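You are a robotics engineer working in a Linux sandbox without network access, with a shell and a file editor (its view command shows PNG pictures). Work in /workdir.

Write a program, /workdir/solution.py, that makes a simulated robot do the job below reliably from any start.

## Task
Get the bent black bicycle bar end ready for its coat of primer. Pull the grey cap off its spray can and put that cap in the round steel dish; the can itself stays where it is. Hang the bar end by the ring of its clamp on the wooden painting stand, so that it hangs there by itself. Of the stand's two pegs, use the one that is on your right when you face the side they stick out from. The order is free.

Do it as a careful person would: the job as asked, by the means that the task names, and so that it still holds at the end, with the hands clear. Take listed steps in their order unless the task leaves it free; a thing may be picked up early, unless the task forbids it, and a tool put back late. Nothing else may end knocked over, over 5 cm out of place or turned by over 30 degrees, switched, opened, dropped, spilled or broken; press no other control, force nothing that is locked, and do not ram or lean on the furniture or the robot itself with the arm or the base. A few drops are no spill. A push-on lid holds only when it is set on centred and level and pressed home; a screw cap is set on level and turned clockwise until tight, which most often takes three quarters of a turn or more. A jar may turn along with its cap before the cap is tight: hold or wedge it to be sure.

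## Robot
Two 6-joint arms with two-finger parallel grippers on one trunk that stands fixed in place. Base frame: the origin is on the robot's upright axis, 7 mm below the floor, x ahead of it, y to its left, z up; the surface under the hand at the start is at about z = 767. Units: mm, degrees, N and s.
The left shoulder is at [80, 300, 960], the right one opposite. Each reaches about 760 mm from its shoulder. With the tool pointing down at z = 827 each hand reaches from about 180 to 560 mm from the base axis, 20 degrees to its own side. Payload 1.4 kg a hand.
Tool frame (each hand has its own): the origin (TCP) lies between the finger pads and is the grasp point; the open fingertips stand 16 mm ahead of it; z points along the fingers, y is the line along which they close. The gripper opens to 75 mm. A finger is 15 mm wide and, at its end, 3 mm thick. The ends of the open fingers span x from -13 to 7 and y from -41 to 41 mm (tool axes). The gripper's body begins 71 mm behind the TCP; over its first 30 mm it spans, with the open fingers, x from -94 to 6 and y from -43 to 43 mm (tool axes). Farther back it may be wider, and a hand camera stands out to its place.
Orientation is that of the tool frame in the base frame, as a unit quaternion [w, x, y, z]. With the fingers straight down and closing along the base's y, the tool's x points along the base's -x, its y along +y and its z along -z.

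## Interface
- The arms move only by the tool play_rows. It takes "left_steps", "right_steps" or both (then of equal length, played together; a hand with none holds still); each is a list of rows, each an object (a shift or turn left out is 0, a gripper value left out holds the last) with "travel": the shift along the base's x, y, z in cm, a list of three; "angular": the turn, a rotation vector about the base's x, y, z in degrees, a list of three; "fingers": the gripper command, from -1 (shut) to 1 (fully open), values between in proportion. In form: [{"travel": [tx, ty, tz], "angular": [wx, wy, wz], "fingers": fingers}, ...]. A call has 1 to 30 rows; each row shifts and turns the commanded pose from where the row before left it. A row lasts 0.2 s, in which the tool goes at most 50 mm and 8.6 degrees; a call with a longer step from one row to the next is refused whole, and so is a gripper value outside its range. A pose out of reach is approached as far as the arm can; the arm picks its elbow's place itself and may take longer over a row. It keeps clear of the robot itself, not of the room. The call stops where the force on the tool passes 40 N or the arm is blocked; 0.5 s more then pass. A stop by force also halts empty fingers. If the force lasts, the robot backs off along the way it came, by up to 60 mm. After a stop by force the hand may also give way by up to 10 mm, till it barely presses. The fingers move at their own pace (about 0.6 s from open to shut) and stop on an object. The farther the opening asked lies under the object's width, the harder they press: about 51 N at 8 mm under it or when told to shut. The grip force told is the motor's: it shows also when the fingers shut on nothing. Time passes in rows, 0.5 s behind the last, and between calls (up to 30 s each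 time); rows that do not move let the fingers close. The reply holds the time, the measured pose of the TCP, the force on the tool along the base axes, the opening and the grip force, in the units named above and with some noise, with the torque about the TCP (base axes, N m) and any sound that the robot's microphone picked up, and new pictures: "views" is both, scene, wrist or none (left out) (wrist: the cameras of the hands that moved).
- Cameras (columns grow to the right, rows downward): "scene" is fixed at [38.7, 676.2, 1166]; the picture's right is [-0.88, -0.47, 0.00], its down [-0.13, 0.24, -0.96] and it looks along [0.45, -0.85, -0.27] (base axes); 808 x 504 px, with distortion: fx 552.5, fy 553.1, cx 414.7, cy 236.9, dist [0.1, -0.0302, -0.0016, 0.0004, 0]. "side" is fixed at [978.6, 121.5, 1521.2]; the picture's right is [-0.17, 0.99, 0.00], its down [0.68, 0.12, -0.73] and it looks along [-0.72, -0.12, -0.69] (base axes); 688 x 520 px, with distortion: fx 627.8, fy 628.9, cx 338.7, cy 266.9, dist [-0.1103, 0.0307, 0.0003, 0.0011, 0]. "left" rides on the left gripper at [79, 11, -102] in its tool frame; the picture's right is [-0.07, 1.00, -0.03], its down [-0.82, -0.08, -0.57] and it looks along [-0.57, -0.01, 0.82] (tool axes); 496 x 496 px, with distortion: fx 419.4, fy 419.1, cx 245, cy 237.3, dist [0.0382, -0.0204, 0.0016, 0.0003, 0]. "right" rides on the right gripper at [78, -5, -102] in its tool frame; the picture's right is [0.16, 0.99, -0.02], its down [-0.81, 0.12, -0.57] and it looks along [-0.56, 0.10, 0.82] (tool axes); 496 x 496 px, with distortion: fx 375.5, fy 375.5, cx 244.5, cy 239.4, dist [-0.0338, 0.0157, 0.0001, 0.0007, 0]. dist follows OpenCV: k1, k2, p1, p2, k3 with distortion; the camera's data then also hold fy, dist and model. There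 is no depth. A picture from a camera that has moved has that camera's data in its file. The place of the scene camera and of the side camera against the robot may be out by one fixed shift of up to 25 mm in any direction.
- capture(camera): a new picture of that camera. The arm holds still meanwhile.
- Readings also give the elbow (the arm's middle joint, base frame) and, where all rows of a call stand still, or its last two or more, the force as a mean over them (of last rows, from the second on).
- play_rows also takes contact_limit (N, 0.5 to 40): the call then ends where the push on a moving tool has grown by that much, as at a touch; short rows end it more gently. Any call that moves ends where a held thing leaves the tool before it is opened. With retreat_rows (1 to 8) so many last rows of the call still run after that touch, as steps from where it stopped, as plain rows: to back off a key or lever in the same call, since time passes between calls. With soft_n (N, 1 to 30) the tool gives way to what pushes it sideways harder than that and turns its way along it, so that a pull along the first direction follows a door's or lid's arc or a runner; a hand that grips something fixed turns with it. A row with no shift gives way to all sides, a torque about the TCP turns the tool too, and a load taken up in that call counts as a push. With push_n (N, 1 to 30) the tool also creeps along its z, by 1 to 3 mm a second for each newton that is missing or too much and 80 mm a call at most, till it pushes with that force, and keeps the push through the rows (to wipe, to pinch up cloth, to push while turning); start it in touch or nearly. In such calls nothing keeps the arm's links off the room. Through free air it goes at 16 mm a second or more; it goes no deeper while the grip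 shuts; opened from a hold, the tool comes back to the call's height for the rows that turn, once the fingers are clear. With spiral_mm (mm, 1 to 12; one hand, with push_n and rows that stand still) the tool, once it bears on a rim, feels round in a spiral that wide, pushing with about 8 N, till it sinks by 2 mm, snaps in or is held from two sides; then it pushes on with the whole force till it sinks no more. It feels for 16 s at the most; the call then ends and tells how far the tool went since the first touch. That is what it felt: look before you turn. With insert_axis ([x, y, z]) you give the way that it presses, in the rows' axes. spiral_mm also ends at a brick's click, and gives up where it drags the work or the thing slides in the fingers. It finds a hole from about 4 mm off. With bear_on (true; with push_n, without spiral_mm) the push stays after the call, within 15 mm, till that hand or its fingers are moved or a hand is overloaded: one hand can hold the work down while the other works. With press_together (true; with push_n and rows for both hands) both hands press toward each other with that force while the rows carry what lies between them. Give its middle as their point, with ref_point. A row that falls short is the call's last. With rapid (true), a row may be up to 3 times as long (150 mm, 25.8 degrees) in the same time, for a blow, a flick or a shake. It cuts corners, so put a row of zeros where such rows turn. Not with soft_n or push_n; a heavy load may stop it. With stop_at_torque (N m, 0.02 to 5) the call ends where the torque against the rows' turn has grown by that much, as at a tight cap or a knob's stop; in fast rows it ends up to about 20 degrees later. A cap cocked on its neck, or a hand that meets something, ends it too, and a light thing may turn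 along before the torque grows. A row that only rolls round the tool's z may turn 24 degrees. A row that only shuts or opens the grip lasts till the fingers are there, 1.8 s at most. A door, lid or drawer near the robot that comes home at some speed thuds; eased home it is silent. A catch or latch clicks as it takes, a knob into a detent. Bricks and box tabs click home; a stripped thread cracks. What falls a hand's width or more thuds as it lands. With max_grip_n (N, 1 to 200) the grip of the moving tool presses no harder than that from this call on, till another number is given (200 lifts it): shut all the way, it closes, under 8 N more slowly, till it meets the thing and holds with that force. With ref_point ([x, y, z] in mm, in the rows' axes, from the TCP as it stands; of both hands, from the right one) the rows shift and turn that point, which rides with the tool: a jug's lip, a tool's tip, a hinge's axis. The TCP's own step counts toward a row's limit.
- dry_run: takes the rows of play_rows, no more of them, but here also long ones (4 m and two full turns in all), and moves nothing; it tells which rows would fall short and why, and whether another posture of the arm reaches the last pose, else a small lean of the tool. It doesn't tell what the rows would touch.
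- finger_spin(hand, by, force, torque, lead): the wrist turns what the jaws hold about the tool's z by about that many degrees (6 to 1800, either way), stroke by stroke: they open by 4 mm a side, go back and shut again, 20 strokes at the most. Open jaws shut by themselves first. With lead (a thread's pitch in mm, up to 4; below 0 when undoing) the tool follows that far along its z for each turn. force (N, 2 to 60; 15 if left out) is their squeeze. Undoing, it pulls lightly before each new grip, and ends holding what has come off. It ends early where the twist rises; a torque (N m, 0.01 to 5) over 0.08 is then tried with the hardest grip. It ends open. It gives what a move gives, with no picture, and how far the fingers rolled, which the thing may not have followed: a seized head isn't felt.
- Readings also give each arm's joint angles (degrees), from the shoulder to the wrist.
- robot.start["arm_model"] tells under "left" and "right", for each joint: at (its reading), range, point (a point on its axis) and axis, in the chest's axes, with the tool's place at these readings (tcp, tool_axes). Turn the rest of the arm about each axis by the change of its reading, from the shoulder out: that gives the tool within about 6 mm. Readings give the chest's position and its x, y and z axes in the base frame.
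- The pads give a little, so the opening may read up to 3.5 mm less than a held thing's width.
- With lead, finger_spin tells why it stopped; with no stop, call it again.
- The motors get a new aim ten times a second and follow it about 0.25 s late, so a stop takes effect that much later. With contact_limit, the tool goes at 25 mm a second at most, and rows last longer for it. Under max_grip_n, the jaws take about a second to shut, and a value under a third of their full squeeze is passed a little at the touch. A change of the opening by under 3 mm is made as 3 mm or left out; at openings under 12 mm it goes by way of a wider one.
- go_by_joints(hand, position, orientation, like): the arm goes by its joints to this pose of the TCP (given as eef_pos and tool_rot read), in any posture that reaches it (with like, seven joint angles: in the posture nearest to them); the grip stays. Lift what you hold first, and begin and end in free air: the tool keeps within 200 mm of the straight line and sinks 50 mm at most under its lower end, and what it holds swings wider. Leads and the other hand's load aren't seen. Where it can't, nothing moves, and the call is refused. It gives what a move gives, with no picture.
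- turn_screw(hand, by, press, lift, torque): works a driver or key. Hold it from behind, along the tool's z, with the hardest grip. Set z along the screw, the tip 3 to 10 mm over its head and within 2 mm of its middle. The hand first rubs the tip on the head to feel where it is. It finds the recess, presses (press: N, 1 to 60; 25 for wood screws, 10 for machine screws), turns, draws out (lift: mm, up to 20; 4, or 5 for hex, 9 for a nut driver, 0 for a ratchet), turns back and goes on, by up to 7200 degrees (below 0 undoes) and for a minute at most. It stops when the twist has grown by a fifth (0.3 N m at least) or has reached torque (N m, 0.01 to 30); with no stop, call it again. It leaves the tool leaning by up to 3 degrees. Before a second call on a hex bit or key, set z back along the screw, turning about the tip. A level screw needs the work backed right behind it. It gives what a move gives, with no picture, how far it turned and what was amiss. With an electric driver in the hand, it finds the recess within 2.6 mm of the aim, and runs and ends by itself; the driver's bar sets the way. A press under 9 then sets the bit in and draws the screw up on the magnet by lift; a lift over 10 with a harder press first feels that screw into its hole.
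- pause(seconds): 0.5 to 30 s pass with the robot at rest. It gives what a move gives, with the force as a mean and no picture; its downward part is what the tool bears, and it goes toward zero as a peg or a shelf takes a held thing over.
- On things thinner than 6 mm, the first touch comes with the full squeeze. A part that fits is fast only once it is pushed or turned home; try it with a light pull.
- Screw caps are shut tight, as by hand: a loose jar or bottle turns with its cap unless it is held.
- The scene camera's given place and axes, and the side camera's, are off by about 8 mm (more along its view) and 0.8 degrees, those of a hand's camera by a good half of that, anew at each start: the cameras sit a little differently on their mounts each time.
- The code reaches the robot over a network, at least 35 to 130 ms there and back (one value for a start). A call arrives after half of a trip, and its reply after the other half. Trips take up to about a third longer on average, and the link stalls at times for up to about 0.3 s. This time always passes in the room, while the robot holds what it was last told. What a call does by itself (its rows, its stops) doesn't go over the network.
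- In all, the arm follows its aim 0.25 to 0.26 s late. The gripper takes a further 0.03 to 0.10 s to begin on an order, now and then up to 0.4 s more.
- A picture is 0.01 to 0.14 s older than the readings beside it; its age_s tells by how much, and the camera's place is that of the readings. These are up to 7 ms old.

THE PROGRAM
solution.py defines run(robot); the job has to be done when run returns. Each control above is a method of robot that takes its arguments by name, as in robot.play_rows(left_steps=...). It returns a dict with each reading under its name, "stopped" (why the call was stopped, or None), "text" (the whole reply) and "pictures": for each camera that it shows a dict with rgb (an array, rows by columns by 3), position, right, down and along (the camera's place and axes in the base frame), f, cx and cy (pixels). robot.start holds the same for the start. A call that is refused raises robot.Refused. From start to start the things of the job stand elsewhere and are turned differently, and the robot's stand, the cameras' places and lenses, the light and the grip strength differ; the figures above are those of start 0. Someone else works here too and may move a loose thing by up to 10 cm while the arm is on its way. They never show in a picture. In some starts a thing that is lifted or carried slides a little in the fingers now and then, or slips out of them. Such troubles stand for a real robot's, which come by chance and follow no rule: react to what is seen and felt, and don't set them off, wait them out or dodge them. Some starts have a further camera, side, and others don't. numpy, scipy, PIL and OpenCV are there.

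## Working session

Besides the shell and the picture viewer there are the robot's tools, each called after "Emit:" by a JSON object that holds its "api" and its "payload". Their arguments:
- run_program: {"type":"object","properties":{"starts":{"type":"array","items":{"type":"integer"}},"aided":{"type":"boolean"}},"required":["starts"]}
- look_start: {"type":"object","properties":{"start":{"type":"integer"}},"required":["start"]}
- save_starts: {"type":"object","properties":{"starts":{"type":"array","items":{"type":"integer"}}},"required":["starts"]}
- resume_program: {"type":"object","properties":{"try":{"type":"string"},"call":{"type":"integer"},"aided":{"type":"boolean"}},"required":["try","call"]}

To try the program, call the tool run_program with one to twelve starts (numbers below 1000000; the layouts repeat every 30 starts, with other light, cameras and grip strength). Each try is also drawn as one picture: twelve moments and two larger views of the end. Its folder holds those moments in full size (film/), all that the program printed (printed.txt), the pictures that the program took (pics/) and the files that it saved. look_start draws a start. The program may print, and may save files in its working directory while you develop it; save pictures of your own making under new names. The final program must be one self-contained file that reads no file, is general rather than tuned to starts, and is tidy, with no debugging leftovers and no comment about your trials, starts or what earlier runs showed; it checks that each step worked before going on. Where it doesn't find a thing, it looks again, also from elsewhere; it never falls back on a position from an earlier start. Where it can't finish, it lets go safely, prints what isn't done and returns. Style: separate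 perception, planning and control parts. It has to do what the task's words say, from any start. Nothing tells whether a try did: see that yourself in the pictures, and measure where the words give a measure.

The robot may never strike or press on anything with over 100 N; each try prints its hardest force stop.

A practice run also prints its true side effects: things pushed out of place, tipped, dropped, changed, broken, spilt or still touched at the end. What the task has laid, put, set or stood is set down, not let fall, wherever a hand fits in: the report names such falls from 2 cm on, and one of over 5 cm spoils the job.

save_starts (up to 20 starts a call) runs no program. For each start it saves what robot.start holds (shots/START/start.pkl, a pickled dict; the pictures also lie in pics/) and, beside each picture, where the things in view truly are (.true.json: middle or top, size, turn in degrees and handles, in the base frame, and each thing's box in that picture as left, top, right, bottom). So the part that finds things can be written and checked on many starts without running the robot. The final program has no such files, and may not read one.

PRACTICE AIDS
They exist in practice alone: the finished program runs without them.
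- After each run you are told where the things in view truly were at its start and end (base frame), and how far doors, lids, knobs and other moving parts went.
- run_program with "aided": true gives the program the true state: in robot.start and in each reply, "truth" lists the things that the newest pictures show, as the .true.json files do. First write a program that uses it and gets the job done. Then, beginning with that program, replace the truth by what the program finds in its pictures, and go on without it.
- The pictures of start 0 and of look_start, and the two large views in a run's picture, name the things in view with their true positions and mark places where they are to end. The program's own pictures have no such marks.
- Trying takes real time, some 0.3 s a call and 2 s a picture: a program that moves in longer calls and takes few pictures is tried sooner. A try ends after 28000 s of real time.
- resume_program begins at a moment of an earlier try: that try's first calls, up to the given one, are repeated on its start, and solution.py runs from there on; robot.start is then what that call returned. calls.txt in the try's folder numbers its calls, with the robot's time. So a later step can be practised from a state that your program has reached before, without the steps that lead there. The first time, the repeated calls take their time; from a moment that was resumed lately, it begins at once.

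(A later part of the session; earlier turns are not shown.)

```bash
cd /workdir && cat src/f_planning.py src/g_control.py
```

```text
from e_scene import *

# ======================================================================================
# Planning: free space, routes, and the choice of grips and viewpoints.
# ======================================================================================

BAR_OPENING = 52.0    # the fingers' opening round the bar end's tube
RING_BEFORE = -42.0   # the ring's middle along the peg, from its tip, before it is threaded on


class Space:
    """The room in which one arm may move. Fingers and load may touch the table and the target."""

    def __init__(self, scene, limb, other=None, target=None, width=FULLY_OPEN, load=None):
        self.limb, self.table, self.target = limb, scene.table, target
        self.width, self.load = width, load
        self.things = list(scene.things.values()) + [Thing(TRUNK, np.eye(4))]
        self.other = other  # the other arm's balls

    def gaps(self, angles):
        tips, hand, upper_arm = self.limb.balls(angles, self.width, self.load)
        whole = np.vstack([tips, hand])
        above = hand if self.target else whole
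        gaps = [thing.gap(hand if thing is self.target else whole) for thing in self.things]
        gaps += [(above[:, 2] - above[:, 3]).min() - self.table,
                 gap_between(whole[:len(tips) + len(HAND_BALLS)], upper_arm)]
        if self.other is not None:
            gaps.append(gap_between(np.vstack([whole, upper_arm]), self.other))
        return np.array(gaps)

    def risk(self, *poses):
        """Near 0 where the poses leave ample room and reach, near 1 where tight, else infinite."""
        worst = 0.0
        for pose in poses:
            angles = self.limb.angles_for(pose)
            reserve = self.limb.reserve(angles)
            if reserve < 2.0:
                return np.inf
            gaps = self.gaps(angles)
            if gaps.min() < 2.0:
                return np.inf
            worst = max(worst, np.exp(-gaps / 12).sum() + np.exp(-reserve / 6))
        return worst

    def route(self, goal):
        """Joint angles that lead from where the arm is to the goal pose, or None."""
        ends = [self.limb.angles, self.limb.angles_for(goal)]
        if self.limb.reserve(ends[1]) < 0:
            return None
        end_gaps = [self.gaps(end) for end in ends]
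        if end_gaps[1].min() < 0:
            return None
        usual = np.full(len(end_gaps[0]), 35.0)
        usual[len(self.things)] = 70.0  # over the small things that lie on the table

        def is_free(angles):
            allowed = np.min([usual] + [gaps - 3 + 1.2 * max(length(angles - end) - 4, 0)
                                        for end, gaps in zip(ends, end_gaps)], axis=0)
            return self.limb.reserve(angles) > -1 and (self.gaps(angles) > allowed).all()

        return find_route(*ends, is_free)


def steps_between(start, end, step):
    return np.linspace(start, end, int(np.abs(end - start).max() / step) + 2)[1:]


def find_route(start, goal, is_free, rounds=1500):
    """Grows a random tree from either end till they meet, then cuts the corners."""
    def joins(first, second):
        return all(map(is_free, steps_between(first, second, 2.5)))

    random = np.random.default_rng(0)
    trees = [[[start]], [[goal]]]
    way = [start, goal] if joins(start, goal) else None
    for turn in range(rounds):
        if way:
            break
        own, other = trees[turn % 2], trees[1 - turn % 2]
        aim = start + random.uniform() * (goal - start) + random.normal(0, [20, 30, 30, 30, 20, 20])
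        branch = min(own, key=lambda nodes: length(nodes[-1] - aim))
        node = branch[-1] + unit(aim - branch[-1]) * random.uniform(5, 25)
        if joins(branch[-1], node):
            own.append(branch + [node])
            nearest = min(other, key=lambda nodes: length(nodes[-1] - node))
            if joins(node, nearest[-1]):
                way = (own[-1] + nearest[::-1])[::-1 if turn % 2 else 1]
    if not way:
        return None
    for _ in range(2):
        nodes = [way[0]] + [node for pair in zip(way, way[1:]) for node in steps_between(*pair, 8.0)]
        way, at = [nodes[-1]], len(nodes) - 1
        while at:
            at = next(k for k in range(at) if k == at - 1 or joins(nodes[at], nodes[k]))
            way.append(nodes[at])
    return way[1:]


def cheapest(options):
    """The plan of the (cost, plan) pair that costs least, or None if none is feasible."""
    cost, plan = min(options, key=lambda option: option[0], default=(np.inf, None))
    return plan if cost < np.inf else None


def outward(limb, point):
    return heading(point - limb.base)


@dataclass
class Grip:
    """A tool pose in a thing's frame, and the shift in that frame from which it is approached."""
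    pose: np.ndarray
    approach: np.ndarray

    def on(self, thing, away=0.0):
        return thing.pose @ shifted(self.pose, self.approach * away)


def can_holds(scene, limb, can):
    """Nearly level grips round the can's body, with their costs."""
    space = Space(scene, limb, target=can)
    for turn, (tilt, height), rise in itertools.product(
            range(-60, 61, 15), ((78, 107), (84, 119), (90, 131)), (0, 50)):
        azimuth = outward(limb, can.middle) + turn - heading(can.pose[:, 0])
        grip = Grip(make_pose(Z * height, tool_axes(azimuth, tilt)), Z * rise - 62 * bearing(azimuth))
        yield space.risk(grip.on(can, 1), grip.on(can)) + abs(turn) / 400 + rise / 500, grip


def cap_grips(scene, limb, thing, seat, dish):
    """Grips from above, with their costs, on a cap whose middle is at seat in a thing's frame."""
    space, axes = Space(scene, limb, target=thing), thing.pose[:3, :3]
    for turn, tilt in itertools.product(range(-60, 61, 15), (15, 25, 35, 45)):
        _, closing, pointing = (axes.T @ tool_axes(outward(limb, thing.middle) + turn, tilt)).T
        across = unit(np.cross(pointing, Z))
        across *= np.copysign(1, across @ closing)
        grip = Grip(make_pose(seat + 6 * axes[2], square_axes(np.cross(across, pointing), across, pointing)),
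                    62 * axes[2])
        cost = space.risk(grip.on(thing, 1), grip.on(thing)) + abs(turn) / 400 + tilt / 300 + abs(across @ axes[2])
        if cost < np.inf:
            load = Thing(CAP, inverse(grip.pose) @ make_pose(seat))
            yield cost + min(cost for cost, _ in dish_places(scene, limb, dish, load, grip.on(thing)[:3, :3])), grip


def dish_places(scene, limb, dish, load, axes):
    """Tool poses, turned about the vertical from these axes, that stand the held cap in the dish."""
    space = Space(scene, limb, target=dish, load=load)
    standing = abs((axes @ load.pose[:3, 2])[2])
    middle = apply(dish.pose, Z * (DISH_FLOOR + CAP_HALF * standing + CAP_RADIUS * np.sqrt(1.0001 - standing ** 2)))
    for turn in range(-90, 91, 15):
        turned = rotation(Z * (outward(limb, middle) + turn + 90 - heading(axes[:, 1]))) @ axes
        pose = make_pose(middle - turned @ origin(load.pose), turned)
        yield space.risk(shifted(pose, Z * 80), pose) + abs(turn) / 500, pose


def plan_uncapping(scene, limbs, can, dish):
    """Which arm holds the can and how, and which takes the cap and how."""
    def with_bulk(limb, options, stages):
        return [(cost, grip, np.vstack([part for away in stages for part in limb.balls(
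            limb.angles_for(grip.on(can, away)), FULLY_OPEN if len(stages) > 1 else 65.0)]))
                for cost, grip in options if cost < np.inf]

    plans = []
    for holder, taker in itertools.permutations(limbs):
        takes = cap_grips(scene, taker, can, Z * CAP_SEAT, dish)
        for (hold_cost, hold, hold_bulk), (take_cost, take, take_bulk) in itertools.product(
                with_bulk(holder, can_holds(scene, holder, can), [0]), with_bulk(taker, takes, [0, 0.4])):
            gap = gap_between(hold_bulk, take_bulk)
            if gap > 2:
                plans.append((hold_cost + take_cost + 2 * np.exp(-gap / 10), (holder, hold, taker, take)))
    return cheapest(plans)


def plan_loose_cap(scene, limbs, cap, dish):
    """Which arm takes up the cap where it lies, and how."""
    return cheapest((cost, (limb, grip)) for limb in limbs
                    for cost, grip in cap_grips(scene, limb, cap, np.zeros(3), dish))


@dataclass
class Hanging:
    """How the bar end goes on the right peg, with its bend pointing away from the board."""
    threading: float     # its swing out of the plumb while the ring is threaded on
    parting: float       # its swing when it is let go
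    twist: float         # its turn about the tube, within the ring's play
    depth: float         # how far from the peg's tip the ring's middle is left
    leaving: np.ndarray  # the shift in the tool frame by which the open hand leaves

    def tool(self, stand, load, depth, swing=None):
        return ring_on_peg(stand, depth, self.threading if swing is None else swing, self.twist) @ inverse(load.pose)

    def tools(self, stand, load):
        """The tool's poses from before the peg to clear of the bar end."""
        parting = self.tool(stand, load, self.depth, self.parting)
        return [*(self.tool(stand, load, depth) for depth in (RING_BEFORE, 0, self.depth)),
                self.tool(stand, load, self.depth, (self.threading + self.parting) / 2),
                parting, parting @ make_pose(self.leaving)]


def ring_on_peg(stand, depth, swing, twist=0.0):
    """The bar end's pose with its ring round the right peg's axis."""
    return stand.pose @ RIGHT_PEG @ make_pose(Y * depth, rotation(Y * (90 - swing)) @ rotation(X * twist))


def plan_hanging(scene, limb, stand, load, limit=np.inf):
    """The cost and the plan for hanging the bar end as it lies in the hand, if under the limit."""
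    loaded, emptied = (Space(scene, limb, target=stand, width=BAR_OPENING, load=held) for held in (load, None))

    @cache
    def risk(depth, swing, twist, shift=None):
        tool = ring_on_peg(stand, depth, swing, twist) @ inverse(load.pose)
        return emptied.risk(tool @ make_pose(shift)) if shift else loaded.risk(tool)

    best = np.inf, None
    for twist, depth, parting in itertools.product((0, -8, 8), (45, 60, 32), range(0, 61, 10)):
        drawback = abs(twist) / 60 + max(45 - depth, 0) / 90 + (parting / 70) ** 2
        turning = 0.0
        for swing in range(parting, 101, 10):
            allowed = min(limit, best[0]) - drawback - (swing - parting) / 400
            turning = max(turning, risk(depth, swing, twist)) if allowed > 0 else np.inf
            if turning >= allowed:
                break
            entry = max(risk(at, swing, twist) for at in (RING_BEFORE, -15, 15, depth))
            leaving, shift = min((risk(depth, parting, twist, shift), shift)
                                 for shift in ((0, 0, -45), (30, 0, -38), (-25, 0, -42)))
            total = max(entry, turning, leaving) + entry / 2
            if total < allowed:
                best = (total + drawback + (swing - parting) / 400,
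                        Hanging(swing, parting, twist, depth, np.array(shift)))
    return best


def bar_grips(bar):
    """Grips from above across the tube of the lying bar end, with what speaks against each."""
    face = rotation(X * (0 if bar.pose[2, 2] > 0 else 180))
    table = apply(bar.pose, BAR_LINE)[:, 2].min() - TUBE_RADIUS - 0.5
    fingers = np.vstack(both_fingers(FINGER_OUTLINE, 2 * TUBE_RADIUS))
    sites = [(BAR_CORNER + 50 * bearing(-BAR_BEND), -bearing(-BAR_BEND)), (X * 74, -X), (X * 48, -X)]
    for sense, lean, (site, ringward), tilt in itertools.product(
            (1, -1), (0, -16, 16), sites, (14, 28, 0, 40, -12, -25)):
        axes = rotation(ringward * lean) @ face @ tool_axes(heading(face @ ringward * sense), tilt)
        lowest = apply(bar.pose @ make_pose(site, axes), fingers)[:, 2].min() - table
        yield (abs(tilt - 10) / 300 + abs(lean) / 100 + (sense < 0) * 0.3,
               Grip(make_pose(site + face @ Z * max(4.0, -lowest), axes), face @ Z * 70))


def resting_places(scene, thing):
    """A lying thing as it could lie on free parts of the table, among the things found there at first."""
    others = [other for other in scene.things.values() if other is not thing]
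    corners = scene.area.reshape(-1, 2)
    for x, y in itertools.product(*map(np.arange, corners.min(axis=0) - 35, corners.max(axis=0), (35, 35))):
        for turn in range(-120, 121, 30):
            pose = nudged(thing.pose, thing.shape.middle, np.r_[[x, y] - thing.middle[:2], 0, Z * turn])
            balls = moved_balls(pose, thing.shape.balls)
            if (cv2.pointPolygonTest(scene.area, (float(x), float(y)), True) > -50
                    and all(cv2.pointPolygonTest(scene.area, tuple(ball[:2]), True) > -110 for ball in balls)
                    and all(other.gap(balls) > 25 for other in others)):
                yield Thing(thing.shape, pose)


def plan_putting_down(scene, limb, name):
    """The nearest good place on the table for what the arm holds."""
    held = Thing(limb.load.shape, limb.pose @ limb.load.pose)
    space = Space(scene, limb, target=held)

    def cost(place):
        tool = place.pose @ inverse(limb.load.pose)
        return space.risk(tool, shifted(tool, Z * 60)) + length(place.middle - held.middle) / 1000

    return cheapest((cost(place), place) for place in resting_places(scene, Thing(held.shape, scene.levelled(name, held))))


def plan_bar(scene, limbs, bar, stand, detour_cost):
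    """The arm and the grip for the bar end and, if it is better first laid down elsewhere
    to be taken anew, that place."""
    def picking_risk(limb, grip, place):
        space = Space(scene, limb, target=bar, width=BAR_OPENING)
        return space.risk(grip.on(place), grip.on(place, 1))

    def hanging_cost(limb, grip, limit):
        return plan_hanging(scene, limb, stand, Thing(BAR, inverse(grip.pose)), limit)[0]

    options = [(drawback, picking_risk(limb, grip, bar), limb, grip)
               for (drawback, grip), limb in itertools.product(bar_grips(bar), limbs)]
    starts = sorted((option for option in options if option[1] < np.inf), key=lambda option: sum(option[:2]))
    least, plan = 10.0, None
    for drawback, risk, limb, grip in starts:
        cost = drawback + risk + hanging_cost(limb, grip, least - drawback - risk)
        if cost < least:
            least, plan = cost, (limb, grip, None)
    finishes = [(detour_cost + drawback + hanging_cost(limb, grip, least - detour_cost - drawback), limb, grip)
                for drawback, _, limb, grip in options]
    finishes = sorted((finish for finish in finishes if finish[0] < least), key=lambda finish: finish[0])
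    for place in resting_places(scene, bar) if finishes else ():
        finish = min((cost + picking_risk(limb, grip, place) for cost, limb, grip in finishes[:30]
                      if cost < least), default=np.inf)
        for drawback, risk, limb, grip in starts[:12] if finish < least else ():
            cost = finish + (drawback + risk + picking_risk(limb, grip, place)) / 2
            if cost < least:
                least, plan = cost, (limb, grip, place)
    return plan


@dataclass
class Viewpoint:
    cost: float
    pose: np.ndarray
    sight: np.ndarray  # from the camera to what it looks at


def viewpoints(scene, limb, other, points, distance, screens):
    """Tool poses from which the hand's camera sees the points below its fingers, the best first."""
    space, target, found = Space(scene, limb, other), np.mean(points, axis=0), []
    for turn, tilt, remove in itertools.product(range(-75, 76, 15), range(-15, 91, 12), (0.85, 1, 1.2, 1.5)):
        axes = tool_axes(outward(limb, target) + turn, tilt)
        sight = axes @ rotation(-Y * 22) @ Z * distance * remove
        pose = make_pose(target - sight - axes @ origin(limb.mount), axes)
        risk = space.risk(pose)
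        if risk < 0.5 and space.gaps(limb.angles_for(pose))[len(space.things)] > 80:
            found.append(Viewpoint(3 * risk + abs(remove - 1) + abs(turn) / 250
                                   + 3 * np.mean(screens(target - sight, points)), pose, sight))
    return sorted(found, key=lambda viewpoint: viewpoint.cost)


def plan_inspection(scene, limb, other, thing):
    """Tool poses from which to look at a thing, the best first."""
    def screens(eye, points):
        return np.any([screen.hides(eye, points) for screen in scene.things.values() if screen is not thing]
                      + [balls_hide(other, eye, points)], axis=0)

    points = apply(thing.pose, [origin(solid.pose) for solid in thing.shape.solids])
    found = viewpoints(scene, limb, other, points, 480 if thing.shape is STAND else 380, screens)
    for viewpoint in found:
        viewpoint.cost += abs(unit(viewpoint.sight)[2] + 0.75)
    return sorted(found, key=lambda viewpoint: viewpoint.cost)


def plan_watching(scene, limb, holder, stand, hanging):
    """Two tool poses from which the free hand sees, from different sides, the ring and the peg."""
    poses = hanging.tools(stand, holder.load)
    hand = np.vstack(holder.balls(holder.angles_for(poses[0]), holder.width)) + [0, 0, 0, 4]
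    peg = stand.pose @ RIGHT_PEG

    def screens(eye, points):
        return np.any([thing.hides(eye, points, -7) for thing in scene.things.values()]
                      + [balls_hide(hand, eye, points)], axis=0)

    def doubt(*pair):
        sights = [viewpoint.sight @ peg[:3, :3] for viewpoint in pair]
        knowledge = sum((np.eye(3) - 0.98 * np.outer(unit(sight), unit(sight))) * (240 / length(sight)) ** 2
                        for sight in sights)
        return np.sqrt(np.diag(np.linalg.inv(knowledge)) @ [1, 0.2, 1])

    points = apply(peg, np.outer([RING_BEFORE - 10, RING_BEFORE + 10, -15, 0, 20], Y))
    found = viewpoints(scene, limb, holder.bulk(*poses), points, 240, screens)
    return cheapest((first.cost + 1.2 * second.cost + 0.7 * doubt(first, second), (first.pose, second.pose))
                    for second, first in itertools.combinations(found[:70], 2))
from f_planning import *

# ======================================================================================
# Control: moving the soft arms by their readings.
# ======================================================================================


class Setback(Exception):
    """A step has not worked out."""


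class Arm(Limb):
    """Drives one arm. Its joints are springs with friction, so they are aimed past their goal."""

    SLACK = np.array([0.22, 0.6, 0.55, 0.42, 0.35, 0.35])  # degrees by which a joint trails
    STIFFNESS = np.radians([80, 80, 80, 10, 10, 10])       # N m per degree
    MOST_ROWS = 28

    def __init__(self, robot, hand):
        super().__init__(robot.start["arm_model"][hand], np.array(robot.start["chest position"]))
        self.robot, self.hand, self.partner = robot, hand, None
        self.read(robot.start)
        self.mount = inverse(self.pose) @ camera_pose(robot.start["pictures"][hand])
        self.aim = self.angles     # the joint angles that the motors were last told
        self.sag = np.zeros(6)     # what is added to them against the weight
        self.trend = np.zeros(6)   # the way, -1 to 1, in which each joint was last going
        self.opening = FULLY_OPEN  # what the fingers were last opened to
        self.way_out = []          # the poses by which the hand gets clear of what it is working on
        self.lost = None           # what has slipped from the fingers, where it was last

    def read(self, reply):
        axes = Rotation.from_quat(np.roll(reply[f"{self.hand}_tool_rot"], -1)).as_matrix()
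        self.angles = self.solve(make_pose(reply[f"{self.hand}_eef_pos"], axes))
        if self.angles is None:
            self.angles = np.array(reply[f"{self.hand}_joint angles"])[self.JOINTS]
        self.width = reply[f"{self.hand}_gripper_width"]

    def rows(self, aims):
        poses = [self.forward(aim)[2] for aim in [self.aim, *aims]]
        return [{"travel": (shift / 10).tolist(), "angular": turn.tolist()}
                for shift, turn in map(difference, poses, poses[1:])]

    def play(self, aims, partner_aims=None, fingers=None, **options):
        """Makes one call, with a row for each aim, and checks that it ran to its end."""
        moves = {self: aims} if partner_aims is None else {self: aims, self.partner: partner_aims}
        steps = {f"{arm.hand}_steps": arm.rows(way) for arm, way in moves.items()}
        if fingers is not None:
            steps[f"{self.hand}_steps"][0]["fingers"] = fingers
        try:
            reply = self.robot.play_rows(**steps, **options)
        except self.robot.Refused as refusal:
            raise Setback(f"a move of the {self.hand} arm was refused: {refusal}") from refusal
        self.read(reply)
        self.partner.read(reply)
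        trouble = reply["stopped"] or next((key for key in reply if "out of reach" in key), None)
        for arm, way in moves.items():
            passed = np.vstack([np.linspace(*pair, 20) for pair in zip([arm.aim, *way], way)])
            arm.aim = passed[length(passed - arm.angles).argmin() if trouble else -1]
        for arm in (self, self.partner):
            if arm.load and arm.width < 12:
                arm.lost, arm.load = Thing(arm.load.shape, arm.pose @ arm.load.pose), None
                raise Setback(f"the {arm.hand} hand lost what it held")
        if trouble:
            raise Setback(f"the {self.hand} arm did not finish a move: {trouble}")
        return reply

    def glide(self, way, pace):
        """Goes through these joint angles at up to pace mm a row, easing in and out."""
        nodes = np.vstack([self.angles] + [steps_between(*pair, 1.5) for pair in zip([self.angles, *way], way)])
        poses = [self.forward(node)[2] for node in nodes]
        efforts = [max(length(shift) / pace, length(turn) / min(pace / 4, 5.5), np.abs(change).max() / 6, 1e-6)
                   for (shift, turn), change in zip(map(difference, poses, poses[1:]), np.diff(nodes, axis=0))]
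        marks = np.r_[0, np.cumsum(efforts)]
        count = int(marks[-1] + min(marks[-1], 2)) + 2
        speeds = np.minimum(np.minimum(np.arange(count), np.arange(count)[::-1]) + 1, 3)
        aims, before = [], self.angles
        for mark in np.cumsum(speeds) / speeds.sum() * marks[-1]:
            angles = np.array([np.interp(mark, marks, joint) for joint in nodes.T])
            self.trend = np.clip(self.trend + (angles - before) / 0.15, -1, 1)
            aims.append(np.clip(angles + self.sag + self.SLACK * self.trend, *(self.limits + [0.5, -0.5]).T))
            before = angles
        aims = list(steps_between(self.aim, aims[0], 2.0)) + aims[1:] + aims[-1:]
        for first in range(0, len(aims), self.MOST_ROWS):
            self.play(aims[first:first + self.MOST_ROWS])
        self.sag = np.clip(self.sag + 0.7 * (way[-1] - self.angles), -1.5, 1.5)

    def move(self, *poses, pace=12.0):
        """Takes the tool through the poses along straight lines."""
        way = [self.angles_for(pose) for pair in zip([self.pose, *poses], poses)
               for pose in interpolate(*pair, 8.0, 3.0)]
        if min(map(self.reserve, way)) < min(0.0, self.reserve(self.angles) - 1):
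            raise Setback(f"a pose is out of the {self.hand} arm's reach")
        self.glide(way, pace)

    def miss(self, pose, point=np.zeros(3)):
        """How a point of the tool frame lies from where it would be at the pose."""
        return apply(self.pose, point) - apply(pose, point)

    def settle(self, pose, point=np.zeros(3), tolerance=1.3):
        """Moves to the pose and corrects till a point of the tool frame is in its place."""
        for _ in range(6):
            self.move(pose, pace=8.0)
            if not tolerance < length(self.miss(pose, point)) < 15:
                break
        if length(self.miss(pose, point)) > 6:
            raise Setback(f"something holds the {self.hand} hand back")

    def set_down(self, pose):
        """Lowers the load to the pose and on till it is felt to rest. Tells whether it does."""
        self.settle(shifted(pose, Z * 12), tolerance=2.5)
        sag = self.sag
        for depth in (5, 10, 15):
            self.move(shifted(pose, -Z * depth), pace=3.0)
            self.sag = sag
            if self.miss(pose)[2] + depth > 3.5:
                self.trend = np.zeros(6)
                self.glide([self.angles], 3.0)
                return True
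        return False

    def straining(self, force, angles):
        """The aim at which the arm, held at these angles, exerts a force at the TCP."""
        return angles + self.sag + self.torques(angles, force) / self.STIFFNESS

    def open(self, width=FULLY_OPEN):
        self.load, self.opening = None, width
        if abs(self.width - width) > 3:
            self.play([self.aim] * 4, fingers=2 * width / FULLY_OPEN - 1)

    def close(self, force, width):
        """Shuts the fingers and tells whether they hold something of about that width."""
        self.play([self.aim] * 7, fingers=-1, max_grip_n=force)
        return -6 < self.width - width < 5

    def withdraw(self):
        """Gets clear of what the hand is working on, and lets go of it unless it is carried."""
        way_out, self.way_out = self.way_out, []
        if not self.load:
            self.open(self.opening)
        if way_out:
            self.move(*way_out, pace=8.0)

    def picture(self):
        return self.robot.capture(camera=self.hand)["pictures"][self.hand]
```

```bash
cd /workdir && cat src/h_job.py
```

```text
from g_control import *

# ======================================================================================
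# The job.
# ======================================================================================

ATTEMPTS = 6
CAN_SQUEEZE, CAP_SQUEEZE, BAR_SQUEEZE = 45, 32, 200  # N
HARDEST_PULL = 38                                    # N
PEG_PLAY = 5.0                                       # between the peg and the ring's bore, all round

# The left hand's lookouts (x, y, z, azimuth, tilt); the right hand's are their mirror images.
LOOKOUTS = [(300, 330, 1050, 15, 12), (330, 190, 1100, -22, 27), (290, 130, 1055, -38, 13), (300, 240, 1050, -12, 12)]
FURTHER_LOOKOUTS = [(290, 380, 1070, 32, 18), (230, 380, 1030, 50, 2), (330, 330, 1100, 3, 28),
                    (260, 200, 1040, 35, 8), (250, 140, 1030, -50, 2)]
PARKING = (280, 370, 1060, 15, 15)


def lookout(arm, x, y, z, azimuth, tilt):
    side = np.sign(arm.base[1])
    return make_pose([x, side * y, z], tool_axes(side * azimuth, tilt))


class Worker:
    """Both arms and the scene: safe travel, and looking for things."""

    def __init__(self, robot):
        self.robot, self.scene = robot, Scene()
        self.things = self.scene.things
        left, right = self.arms = [Arm(robot, hand) for hand in HANDS]
        left.partner, right.partner = right, left

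    def space(self, arm):
        return Space(self.scene, arm, arm.partner.bulk(), width=arm.width, load=arm.load)

    def travel(self, arm, pose):
        way = self.space(arm).route(pose)
        if way is None:
            raise Setback(f"there is no free way for the {arm.hand} arm")
        arm.glide(way, 25.0 if arm.load else 35.0)

    def park(self, arm):
        pose = lookout(arm, *PARKING)
        if length(arm.miss(pose)) > 20:
            self.travel(arm, pose)

    def rise(self, arm, height):
        """Lifts the tool straight up to a height, tilting it outward only as far as its reach needs."""
        start, poses, tilt = arm.pose, [], 0.0
        axis = np.cross(bearing(outward(arm, origin(start))), Z)
        for lift in np.arange(15.0, height - start[2, 3] + 15, 15.0):
            for tilt in np.arange(tilt, 45.0, 2.0):
                pose = nudged(start, np.zeros(3), np.r_[Z * lift, axis * tilt])
                if arm.reserve(arm.angles_for(pose)) > 3:
                    poses.append(pose)
                    break
        if poses:
            arm.move(*poses, pace=25.0)

    def view(self, arm):
        view = HandView(arm.picture(), arm, arm.angles, arm.width)
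        view.screens = [*self.things.values(),
                        *(Thing(each.load.shape, each.pose @ each.load.pose) for each in self.arms if each.load)]
        view.balls = np.vstack(arm.partner.balls(arm.partner.angles, arm.partner.width))
        return view

    def glance(self, arm, name):
        """Corrects a thing's pose from where the arm is; it must not have moved much."""
        before = self.things[name].middle
        if not self.scene.update(self.view(arm), name, within=130):
            raise Setback(f"the {name} does not show where it was")
        if length(self.things[name].middle - before) > 20:
            raise Setback(f"the {name} has moved")

    def inspect(self, name, arms):
        """Takes a good look at a thing with one of these arms, and seeks it if it is gone."""
        if name not in self.things:
            self.things[name] = Thing(self.scene.kind(name).shape, make_pose(np.r_[WORK_MIDDLE, 0]))
        for within in (150, WORK_HALF):
            for arm in arms:
                if within < WORK_HALF:
                    found = plan_inspection(self.scene, arm, arm.partner.bulk(), self.things[name])
                    poses = [viewpoint.pose for viewpoint in found[:16:15]]
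                else:
                    poses = [lookout(arm, *place) for place in LOOKOUTS + FURTHER_LOOKOUTS]
                for pose in poses:
                    if self.space(arm).risk(pose) < 0.6:
                        self.travel(arm, pose)
                        arm.open()
                        view = self.view(arm)
                        if self.scene.update(view, name, within):
                            return self.things[name]
                self.park(arm)
        raise Setback(f"the {name} is not to be found")

    def loaded_arm(self):
        return next((arm for arm in self.arms if arm.load), None)

    def take(self, arm, name, grip, opening, squeeze, width):
        """Picks a thing up from the table."""
        thing = self.things[name]
        self.park(arm.partner)
        self.travel(arm, grip.on(thing, 1))
        arm.settle(grip.on(thing, 1), tolerance=3.0)
        self.glance(arm, name)
        arm.open(opening)
        arm.way_out = [grip.on(thing, 1)]
        arm.settle(grip.on(thing, 0.4))
        self.glance(arm, name)
        arm.settle(grip.on(thing, 0.15))
        sag = arm.sag
        arm.move(grip.on(thing), pace=3.0)
        arm.sag = sag
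        if not arm.close(squeeze, width):
            raise Setback(f"the fingers missed the {name}")
        in_hand = inverse(arm.pose) @ self.things.pop(name).pose
        arm.load = Thing(thing.shape, shifted(in_hand, -Y * (in_hand @ grip.pose)[1, 3]))
        arm.withdraw()
        track_load(self.view(arm), arm)

    def lay_down(self, arm, name, place):
        """Takes the load to a place, sets it down there and lets go."""
        self.travel(arm, shifted(place, Z * 60) @ inverse(arm.load.pose))
        track_load(self.view(arm), arm)
        arm.way_out = [shifted(place, Z * 65) @ inverse(arm.load.pose)]
        if not arm.set_down(place @ inverse(arm.load.pose)):
            raise Setback(f"the {name} met nothing to rest on")
        self.things[name] = Thing(arm.load.shape, arm.pose @ arm.load.pose)
        arm.load, arm.way_out = None, [shifted(arm.pose, Z * 65)]
        arm.withdraw()

    def get_clear(self, name):
        """Withdraws both hands, the upper one first, and notes where the named thing has fallen."""
        for arm in sorted(self.arms, key=lambda arm: -arm.pose[2, 3]):
            with suppress(Setback):
                arm.withdraw()
            if arm.lost:
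                self.things[name], arm.lost = arm.lost, None

    def empty_hands(self, name):
        """Lays the named thing on the table if it is still held."""
        arm = self.loaded_arm()
        place = arm and plan_putting_down(self.scene, arm, name)
        if place:
            with suppress(Setback):
                self.park(arm.partner)
                self.lay_down(arm, name, place.pose)
            self.get_clear(name)


class Step:
    """A part of the job. Its attempt returns once it is seen to have worked, or raises a Setback."""
    goal, name = "", ""  # what it is to achieve, and the thing that it carries

    def __init__(self, worker):
        self.worker, self.scene, self.things = worker, worker.scene, worker.things


class SurveyStep(Step):
    """Finds the things and the table, and calibrates both arms on them."""
    goal = "finding the things"

    def attempt(self):
        worker, findings = self.worker, []
        for arm in worker.arms:
            worker.rise(arm, 1030)
            arm.open()
            worker.park(arm)
        for arm in worker.arms:
            findings += map(self.scene.find_all, self.first_views(arm))
        for arm in worker.arms:
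            for place in FURTHER_LOOKOUTS:
                if not shows_all(findings):
                    worker.travel(arm, lookout(arm, *place))
                    findings.append(self.scene.find_all(worker.view(arm)))
            worker.park(arm)
        if not any(findings):
            raise Setback("nothing of the job is to be seen")
        self.scene.calibrate(findings)

    def first_views(self, arm):
        """Looks from the lookouts, and learns from those pictures how the camera sits and sees."""
        shots = []
        for place in LOOKOUTS:
            self.worker.travel(arm, lookout(arm, *place))
            shots.append((arm.picture(), arm.angles))
        self.worker.park(arm)
        arm.mount = calibrate_mount([picture for picture, _ in shots], arm.mount)
        views = [HandView(picture, arm, angles, FULLY_OPEN) for picture, angles in shots]
        arm.table_colour = np.median(np.vstack([view.table_colours() for view in views]), axis=0)
        return views


class CapStep(Step):
    """Pulls the grey cap off its can and puts it in the dish."""
    goal, name = "putting the grey cap in the dish", "cap"

    def attempt(self):
        arm = self.worker.loaded_arm()
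        if not arm and "cap" in self.things:
            if self.is_done(self.worker.arms[::-1]):
                return
            arm = self.pick_up()
        arm = arm or self.uncap()
        self.put_in_dish(arm)
        if not self.is_done([arm, arm.partner]):
            raise Setback("the cap is not in the dish")

    def is_done(self, arms):
        cap = self.worker.inspect("cap", arms)
        offset = cap.middle - origin(self.worker.inspect("dish", arms).pose)
        return length(offset[:2]) < 45 and offset[2] < 58

    def uncap(self):
        worker = self.worker
        if "dish" not in self.things:
            worker.inspect("dish", worker.arms[::-1])
        can = worker.inspect("grey can", worker.arms)
        plan = plan_uncapping(self.scene, worker.arms, can, self.things["dish"])
        if not plan:
            raise Setback("the hands cannot both get at the grey can")
        holder, hold, taker, take = plan
        worker.park(taker)
        self.reach_round(holder, hold, can)
        if not holder.close(CAN_SQUEEZE, 2 * CAN_WALL.radius):
            raise Setback("the fingers missed the can")
        self.reach_round(taker, take, can)
        if not taker.close(CAP_SQUEEZE, 2 * CAP_RADIUS):
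            raise Setback("the fingers missed the cap")
        seat = inverse(taker.pose) @ can.pose @ make_pose(Z * CAP_SEAT)
        self.pull(holder, taker)
        can.shape, taker.load = BARE_CAN, Thing(CAP, shifted(seat, -Y * seat[1, 3]))
        taker.withdraw()
        holder.withdraw()
        return taker

    def reach_round(self, arm, grip, can):
        """Brings the open fingers round the can or its cap, steering by the hand's camera."""
        self.worker.travel(arm, grip.on(can, 1))
        arm.open()
        for away in (1, 0.65):
            arm.settle(grip.on(can, away), tolerance=2.5)
            self.worker.glance(arm, "grey can")
            arm.way_out = [grip.on(can, 1)]
        arm.settle(grip.on(can, 0.65), tolerance=1.0)
        arm.move(grip.on(can), pace=5.0)
        if length(arm.miss(grip.on(can))) > 3:
            arm.settle(grip.on(can), tolerance=3.0)

    def pull(self, holder, taker):
        """Pulls the cap up ever harder, with the can pressed down as hard, till it comes off."""
        held, taken, start = holder.angles, taker.angles, taker.pose[2, 3] - holder.pose[2, 3]
        try:
            for force in np.arange(2.0, HARDEST_PULL, 1.5):
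                reply = taker.play([taker.straining(Z * force, taken)] * 2,
                                   [holder.straining(-Z * force, held)] * 2)
                if "pop" in str(reply.get("heard")) or taker.pose[2, 3] - holder.pose[2, 3] > start + 25:
                    break
            else:
                taker.glide([taken], 10.0)
                raise Setback("the cap does not come off")
        finally:
            holder.play(list(steps_between(holder.aim, holder.straining(-Z * 0.5, holder.angles), 3.0)))
        if taker.width < 50:
            raise Setback("the fingers slid off the cap")

    def pick_up(self):
        """Takes up the cap where it has come to lie."""
        plan = plan_loose_cap(self.scene, self.worker.arms, self.things["cap"], self.things["dish"])
        if not plan:
            raise Setback("the cap lies out of reach")
        arm, grip = plan
        self.worker.take(arm, "cap", grip, FULLY_OPEN, CAP_SQUEEZE, 2 * CAP_RADIUS)
        return arm

    def put_in_dish(self, arm):
        worker = self.worker
        worker.park(arm.partner)
        track_load(worker.view(arm), arm)
        for height in (110, 60):
            pose = self.dish_pose(arm)
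            worker.travel(arm, shifted(pose, Z * height))
            view = worker.view(arm)
            track_load(view, arm)
            if not self.scene.update(view, "dish", within=130) and height > 100:
                worker.park(arm)
                worker.inspect("dish", [arm.partner])
                worker.park(arm.partner)
        worker.lay_down(arm, "cap", self.dish_pose(arm) @ arm.load.pose)

    def dish_pose(self, arm):
        pose = cheapest(dish_places(self.scene, arm, self.things["dish"], arm.load, arm.pose[:3, :3]))
        if pose is None:
            raise Setback("the dish is out of reach")
        return pose


class BarStep(Step):
    """Hangs the bar end by its ring on the stand's right peg."""
    goal, name = "hanging the bar end on the right peg", "bar end"
    detour_cost = 0.35

    def attempt(self):
        worker = self.worker
        arm = worker.loaded_arm()
        if arm:
            worker.park(arm.partner)
            worker.park(arm)
            worker.inspect("stand", [arm.partner])
        elif self.is_done(worker.arms[::-1]):
            return
        arm = arm or self.pick_up()
        self.hang(arm)
        if not self.is_done([arm.partner, arm]):
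            raise Setback("the bar end does not hang on the peg")

    def ring_offset(self):
        """Where the ring was last known to be, in the peg's frame."""
        return apply(inverse(self.things["stand"].pose @ RIGHT_PEG), origin(self.things["bar end"].pose))

    def is_done(self, arms):
        """Whether the bar end, if it has left the hand at the peg, is seen to hang there by itself."""
        if not {"stand", "bar end"} <= self.things.keys() or length(self.ring_offset() - Y * 40) > 55:
            return False
        self.things["bar end"].pose = shifted(ring_on_peg(self.things["stand"], self.ring_offset()[1], 0), -Z * PEG_PLAY)
        for arm in arms:
            self.worker.park(arm)
        self.worker.robot.pause(seconds=5)
        self.worker.inspect("bar end", arms)
        across, depth, height = self.ring_offset()
        return np.hypot(across, height) < 20 and depth > 0

    def pick_up(self):
        """Takes the bar end so that it can be hung, first laying it down elsewhere if need be."""
        worker = self.worker
        stand = worker.inspect("stand", worker.arms[::-1])
        arms = worker.arms
        for _ in range(4):
            worker.park(arms[1])
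            bar = worker.inspect("bar end", arms)
            plan = plan_bar(self.scene, worker.arms, bar, stand, self.detour_cost)
            if not plan:
                break
            arm, grip, place = plan
            worker.take(arm, "bar end", grip, BAR_OPENING, BAR_SQUEEZE, 2 * TUBE_RADIUS)
            if not place:
                return arm
            worker.lay_down(arm, "bar end", place.pose)
            self.detour_cost += 0.6
            arms = [arm, arm.partner]
        raise Setback("no grip on the bar end lets it reach the peg")

    def hang(self, arm):
        worker, stand, watcher = self.worker, self.things["stand"], arm.partner
        hanging = plan_hanging(self.scene, arm, stand, arm.load)[1]
        posts = hanging and plan_watching(self.scene, watcher, arm, stand, hanging)
        if not posts:
            worker.empty_hands(self.name)
            raise Setback("the bar end cannot be hung as it lies in the hand")

        def go(depth):
            arm.settle(hanging.tool(stand, arm.load, depth), origin(arm.load.pose))

        worker.park(watcher)
        watcher.open()
        worker.travel(arm, hanging.tool(stand, arm.load, RING_BEFORE))
        track_load(worker.view(arm), arm)
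        go(RING_BEFORE)
        self.measure(arm, posts)
        go(RING_BEFORE + 8)
        go(-RING_HALF - 8)
        self.measure(arm, posts[::-1])
        go(-RING_HALF - 6)
        arm.way_out = [hanging.tool(stand, arm.load, RING_BEFORE)]
        for depth in (0, RING_HALF + 4, hanging.depth):
            pose = hanging.tool(stand, arm.load, depth)
            arm.move(pose, pace=4.0)
            if length(arm.miss(pose, origin(arm.load.pose))) > 8:
                raise Setback("the ring does not slide onto the peg")
        offset = self.measure(arm, posts)
        if np.hypot(offset[0], offset[2]) > 11:
            raise Setback("the ring has missed the peg")
        for swing in np.arange(hanging.threading - 10, hanging.parting - 1, -10):
            arm.move(hanging.tool(stand, arm.load, hanging.depth, swing), pace=8.0)
        arm.move(shifted(hanging.tool(stand, arm.load, hanging.depth, hanging.parting), -Z * PEG_PLAY), pace=3.0)
        self.things["bar end"] = Thing(BAR, arm.pose @ arm.load.pose)
        arm.load, arm.way_out = None, [arm.pose @ make_pose(hanging.leaving)]
        arm.withdraw()

    def measure(self, arm, posts):
        """Looks at ring and peg from the other hand's posts; gives the ring's place in the peg's frame."""
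        worker, stand, views = self.worker, self.things["stand"], []
        for post in posts:
            if length(arm.partner.miss(post)) > 15:
                worker.travel(arm.partner, post)
            views.append(worker.view(arm.partner))
        own_view = worker.view(arm)
        track_load(own_view, arm)
        if not relate_ring_to_peg(own_view, views, arm.load, stand):
            raise Setback("ring and peg do not show")
        return apply(inverse(stand.pose @ RIGHT_PEG) @ arm.pose, origin(arm.load.pose))


def carry_out(worker, step):
    """Attempts a step till it has worked, getting clear after each setback. Tells whether it has."""
    for _ in range(ATTEMPTS):
        try:
            step.attempt()
            return True
        except Setback as setback:
            print(f"Setback in {step.goal}: {setback}.")
            worker.get_clear(step.name)
    worker.empty_hands(step.name)
    return False


def run(robot):
    worker = Worker(robot)
    steps = [CapStep(worker), BarStep(worker)]
    surveyed = carry_out(worker, SurveyStep(worker))
    undone = [step.goal for step in steps if not (surveyed and carry_out(worker, step))]
    for arm in worker.arms:
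        with suppress(Setback):
            worker.park(arm)
    print("Not done: " + "; ".join(undone) + "." if undone else "The job is done.")
```

```bash
cd /workdir && cat dev/hooks.py dev/sm.py dev/tpaint.py dev/replay.py dev/tcal.py; ls runs | tail -20
```

```text
import traceback
_run=run; G={}; PICS=[]
def draw(view,items,k=1,gamma=.7):
    im=(255*(np.clip(view.rgb[...,::-1],0,255)/255)**gamma).astype(np.uint8).copy()
    for m in items:
        pts,px,_=view.outline(m.shape,m.pose); ok=view.sees(m.shape,apply(m.pose,pts))
        for u in px[ok]: cv2.circle(im,tuple(np.round(u*16).astype(int)),12,(0,255,0),-1,cv2.LINE_AA,4)
    return im[::-1,::-1].copy()
def pic(tag,view,items):
    PICS.append(tag); cv2.imwrite('v%02d_%s.jpg'%(len(PICS),tag.replace(' ','')),draw(view,items)); return 'v%02d'%len(PICS)
def wrapm(cls,name,after=None,before=None):
    f=getattr(cls,name)
    def g(*a,**k):
        t=_time.process_time(); b=before(*a,**k) if before else None
        r=f(*a,**k)
        if after: after(r,b,*a,**k)
        if _time.process_time()-t>3 and not before: say('   slow',name,round(_time.process_time()-t))
        return r
    setattr(cls,name,g)
class _NS:
    def __getattr__(s,n): return globals()[n]
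    def __setattr__(s,n,v): globals()[n]=v
NS=_NS()
nc=lambda:'#%d'%len(G['r'].calls)
def tiltof(P): return round(float(np.degrees(np.arccos(np.clip(abs(P[2,2]),0,1)))),1)
wrapm(Scene,'find_all',lambda r,b,s,v:say(' find',v.limb.hand[0],pic('find',v,r.values()),' '.join('%s %.2f/%.2f'%(n[:4],m.support,m.seen) for n,m in r.items())))
wrapm(Scene,'calibrate',lambda r,b,s,f:say('CAL table %.1f'%s.table,*[np.r_[a.errors] for a in G['w'].arms],'\n  ',*['%s %d,%d'%(n[:4],*origin(t.pose)[:2].round()) for n,t in s.things.items()]))
def _upd(r,b,s,v,n,within=0):
    t=s.things[n]; m=Match(v,t.shape,t.pose); say(nc(),'see',v.limb.hand[0],n,r,'%.2f/%.2f'%(m.support,m.seen),origin(t.pose),'d',t.middle-b,'tilt',tiltof(t.pose),pic(n,v,[t]))
wrapm(Scene,'update',_upd,lambda s,v,n,within=0:s.things[n].middle)
def _tl(r,b,v,l):
    m=Match(v,l.load.shape,v.tool@l.load.pose); say(nc(),'load %.2f/%.2f'%(m.support,m.seen),*difference(b,l.load.pose),pic('load',v,[m]))
wrapm(NS,'track_load',_tl,lambda v,l:l.load.pose)
def _rel(r,b,o,vs,load,stand):
    B=o.tool@load.pose; out=[]
    for v in [o]+vs:
        ms=[Match(v,BAR,B),Match(v,STAND,stand.pose)] if v is o else [track(v,Thing(BAR,B),ELSEWHERE),track(v,stand,ELSEWHERE*[1,1,1,.3,.3,.3])]
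        out+=[pic('rel',v,ms)]+['%.2f/%.2f'%(m.support,m.seen) for m in ms]
    say(nc(),'REL',r,'ring',apply(inverse(stand.pose@RIGHT_PEG),origin(B)),'dload',*difference(b[0],load.pose),'dpeg',difference(b[1]@RIGHT_PEG,stand.pose@RIGHT_PEG)[0],*out)
    T=G['r'].T
    if 'pinch bolt' in T and 'right dowel' in T:
        A=stand.pose[:3,:3]; say('    truth-est bolt-dowel',(np.subtract(T['pinch bolt']['centre'],T['right dowel']['top'])-(apply(B,[-21.3,0,3.5])-apply(stand.pose,[70,0,260])))@A)
wrapm(NS,'relate_ring_to_peg',_rel,lambda o,vs,load,stand:(load.pose,stand.pose))
def _play(r,b,a,*x,**k):
    if r.get('heard'): say(nc(),'HEARD',r['heard'],r[a.hand+'_force'])
wrapm(Arm,'play',_play)
wrapm(Arm,'settle',lambda r,b,a,P,point=np.zeros(3),tolerance=0:say('   settle',a.hand[0],len(G['r'].calls)-b,a.miss(P,point)),lambda *a,**k:len(G['r'].calls))
wrapm(Arm,'move',lambda r,b,a,*P,pace=12:(pace<6 or length(a.miss(P[-1]))>6) and say('   move',a.hand[0],a.miss(P[-1],origin(a.load.pose) if a.load else np.zeros(3))))
wrapm(Arm,'close',lambda r,b,a,f,w:say(nc(),'CLOSE',a.hand[0],a.width,origin(a.pose)))
wrapm(Arm,'straining',lambda r,b,a,f,q:f[2]>0 and say('   pull',f[2],origin(a.pose),origin(a.partner.pose)))
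wrapm(NS,'plan_uncapping',lambda r,b,*a:r and say('PLAN cap holder',r[0].hand,[(round(heading(g.pose[:,2])),tiltof(g.pose)) for g in r[1::2]]))
wrapm(NS,'plan_bar',lambda r,b,*a:r and say('PLAN bar',r[0].hand,origin(r[1].pose),'lean,tilt',np.degrees(np.arcsin(r[1].pose[2,[1,0]]))*[1,-1],'via',r[2] and r[2].middle))
wrapm(NS,'plan_watching',lambda r,b,sc,l,h,st,H:say('PLAN',H.threading,H.parting,H.twist,H.depth,r and [apply(inverse(st.pose@RIGHT_PEG)@p,origin(l.mount)) for p in r]))
wrapm(Space,'route')
wrapm(Worker,'__init__',lambda r,b,w,robot:G.update(w=w))
_si=Setback.__init__
Setback.__init__=lambda s,*a:(_si(s,*a),say(nc(),'SETBACK',*a))[0]
def run(robot):
    G['r']=r=Rec(robot)
    try: _run(r); say('END',nc(),round(_time.process_time()))
    except Exception as e: say(traceback.format_exc(limit=-3)); print('EXC',repr(e)[:150])
    r.save()
import sys,re,glob,numpy as np
ds=sys.argv[1:] or [sorted(glob.glob('/workdir/runs/*'))[-1].split('/')[-1][:3]]
nums=lambda s:np.array(re.findall(r'-?\d+\.?\d*',s),float)
for d in [x for p in ds for x in sorted(glob.glob('/workdir/runs/%s*'%p))]:
    out=[d.split('start')[-1]]; pull=0
    for l in open(d+'/log.txt'):
        l=re.sub(r'\s+',' ',l).strip().replace('[ ','['); br=re.findall(r'\[([^\]]*)\]',l)
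        if l.startswith('pull'): pull=l.split()[1]
        elif 'HEARD' in l: out.append(l.split()[0]+' '+l.split(' [')[0].split('HEARD ')[1]+('@%s'%pull if 'pop' in l else ''))
        elif 'SETBACK' in l or 'Error' in l: out.append('\n   '+l)
        elif l.startswith('PLAN cap'): out.append('hold '+l.split()[3][0])
        elif l.startswith('PLAN bar'): out.append('bar %s x%d %s%s'%(l.split()[2][0],nums(br[0])[0],nums(br[1]).round().astype(int),' via %s'%nums(br[2])[:2].astype(int) if len(br)>2 else ''))
        elif l.startswith('PLAN'): out.append('H '+' '.join(l.split()[1:5]))
        elif ' see ' in l:
            sup=float(re.search(r'(\d\.\d\d)/',l).group(1))
            if 'False' in l or np.abs(nums(br[1])).max()>14 or sup<.58: out.append('\n   '+l)
        elif ' load ' in l:
            sup=float(re.search(r'(\d\.\d\d)/',l).group(1))
            if sup<.55 or np.abs(nums(br[0])).max()>5 or np.abs(nums(br[1])).max()>5: out.append('\n   '+l)
        elif ' REL ' in l: out.append('R%s%s'%(l.split()[2],nums(br[0]).round().astype(int)))
        elif l.startswith('settle') and np.abs(nums(br[0])).max()>3.5: out.append(l)
        elif l.startswith('move') and np.abs(nums(br[0])).max()>11: out.append(l)
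        elif l.startswith(('END','WARN')): out.append(l)
    print(re.sub(r'\[ +','[',' | '.join(out)).replace('| \n','\n'))
from tcal import *
import glob,re
np.set_printoptions(precision=2)
def load(d,cal=True):
    st,_,V=views_of(d); s=int(d.split('start')[-1].strip('/')); sc=true_things(truth(s%30))
    c=[l for l in open(d+'/log.txt') if l.startswith('CAL')][0]; n=np.array(re.findall(r'-?\d+\.?\d*',c),float)
    for t in sc.things.values(): t.pose=shifted(t.pose,Z*(n[0]-sc.table))
    sc.table=n[0]; views=[]; log=open(d+'/log.txt').read()
    for k,h in enumerate(HANDS):
        L=Limb(st['arm_model'][h],np.array(st['chest position'])); L.hand=h; P0=make_pose(st[h+'_eef_pos'],Rotation.from_quat(np.roll(st[h+'_tool_rot'],-1)).as_matrix())
        L.mount=calibrate_mount([v[0] for v in V[h][:4]],inverse(P0)@camera_pose(st['pictures'][h]))
        if cal: L.errors=n[1+9*k:7+9*k],n[7+9*k:10+9*k]
        vs=[HandView(p,L,L.solve(P),w) for p,P,w in V[h][:log.count(' find '+h[0])]]
        for v,(p,_,_) in zip(vs,V[h]): v.picture=p
        L.table_colour=np.median(np.vstack([v.table_colours() for v in vs[:4]]),axis=0); views+=vs
    return sc,views
if __name__=='__main__':
  for d in sorted(glob.glob('../runs/01[356]_*')):
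    sc,views=load(d); out=[]
    for n in('stand','dish'):
        vals=[]
        for v in views:
            v.screens=list(sc.things.values()); t=sc.things[n]; p=apply(t.pose,KINDS[n].patches); ok=v.sees(t.shape,p); c=v.cells(v.project(p))
            rel=np.log((v.rgb[c]+3)/(v.limb.table_colour+3))[ok]; vals.append(np.c_[np.exp(rel).mean(1),rel[:,0]-rel[:,2],rel[:,0]-rel[:,1]])
        vals=np.vstack(vals); out+=[n,*(np.percentile(vals[:,k],[20,50]) for k in((0,1,2) if n=='stand' else (0,1)))]
    print(d[-3:],*out)
"""python3 replay.py RUN : replays the recorded replies into the current dev build (stops where they end or differ)."""
import sys,os,pickle,runpy,numpy as np
class Out(BaseException): pass
class Fake:
    class Refused(Exception): pass
    def __init__(s,d,upto=10**9): s.start,s.calls=pickle.load(open(d+'/calls.pkl','rb')); s.i=0; s.upto=upto
    def __getattr__(s,n):
        def f(**kw):
            if s.i>=min(len(s.calls),s.upto): raise Out('end')
            m,k,r,_=s.calls[s.i]
            if m!=n or set(k)!=set(kw) or k.get('camera')!=kw.get('camera'): raise Out('differs at %d: %s %s'%(s.i,m,n))
            s.i+=1; return r
        return f
def replay(d,upto=10**9,sol='/workdir/solution.py'):
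    d=os.path.abspath(d); os.makedirs('/tmp/rp',exist_ok=True); os.system('rm -f /tmp/rp/*'); os.chdir('/tmp/rp')
    g={'__name__':'sol'}; import types; m=types.ModuleType('sol'); sys.modules['sol']=m; exec(compile(open(sol).read(),sol,'exec'),m.__dict__)
    m.Rec.save=lambda s:None
    try: m.run(Fake(d,upto))
    except Out as e: print('replay:',e)
    return m
if __name__=='__main__':
    replay(sys.argv[1]); os.system("sed -n '/%s/,$p' /tmp/rp/log.txt | cut -c1-220"%(sys.argv[2] if sys.argv[2:] else 'PLAN'))
from tplan import *
import pickle
np.set_printoptions(suppress=True,precision=1,linewidth=190)
def views_of(d):
    st,calls=pickle.load(open(d+'/calls.pkl','rb')); T={}
    for r in [st]+[c[2] for c in calls[:26]]:
        for t in r.get('truth',[]): T.setdefault(t['name'],t)
    last=st; out={'left':[],'right':[]}
    for n,kw,r,_ in calls:
        if n=='capture':
            h=kw['camera']; P=make_pose(last[h+'_eef_pos'],Rotation.from_quat(np.roll(last[h+'_tool_rot'],-1)).as_matrix())
            out[h].append((r['pictures'][h],P,last[h+'_gripper_width']))
        else: last=r
    return st,T,out
if __name__=='__main__':
  res={}
  for d in sys.argv[1:]:
    st,T,V=views_of(d); sc=true_things(T)
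    for h in HANDS:
        L=Limb(st['arm_model'][h],np.array(st['chest position'])); P0=make_pose(st[h+'_eef_pos'],Rotation.from_quat(np.roll(st[h+'_tool_rot'],-1)).as_matrix())
        L.mount=calibrate_mount([v[0] for v in V[h][:4]],inverse(P0)@camera_pose(st['pictures'][h])); R=[]
        for p,P,w in V[h]:
            v=HandView(p,L,P,w); best=None
            th=[t for t in sc.things.values() if Match(v,t.shape,t.pose).seen>.15]
            if not th: continue
            pts=[];nb=[]
            for t in th:
                a,_,n=v.outline(t.shape,t.pose,2); pts.append(apply(t.pose,a)); nb.append(v.direction_bins(n))
            pts=np.vstack(pts); nb=np.concatenate(nb); E=v.edge_map(5)
            for e in itertools.product(np.arange(-7,7.1,.7),np.arange(-7,7.1,.7),np.arange(-7.5,7.6,1.5)):
                c=v.cells(v.project(apply(v.moved(P@make_pose(axes=rotation(e))),pts))); s=((E[(nb,*c)]-.35)*v.clear[c]).mean()
                if best is None or s>best[0]: best=s,e
            def tool(u): return P@nudged(np.eye(4),np.zeros(3),u*[8,8,8,5,5,5])
            def sg(u): return [(v,t.shape,v.moved(tool(u))@t.pose) for t in th]
            u=fit_edges(sg,6,(12,8,5,3,3),[v.moved(P@make_pose(axes=rotation(best[1])))@t.pose for t in th])
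            ms=[Match(*s) for s in sg(u)]; sup=np.average([m.support for m in ms],weights=[m.seen+1e-6 for m in ms])
            q=L.solve(P); 
            if sup>.55 and sum(m.seen for m in ms)>1.2: R.append((q,P,tool(u)))
            if d==sys.argv[1]: print(h[0],q.round(),u*[8,8,8,5,5,5],'%.2f %.1f'%(sup,sum(m.seen for m in ms)))
        res[d,h]=(L,R)
  pickle.dump(res,open('cal.pkl','wb'))
008_start0
009_start0
010_start0
011_start0
011_start10
012_start0
013_start0
014_start10
014_start19
014_start4
015_start19
015_start4
016_start121
016_start122
016_start123
016_start125
016_start126
016_start127
016_start128
016_start129
```

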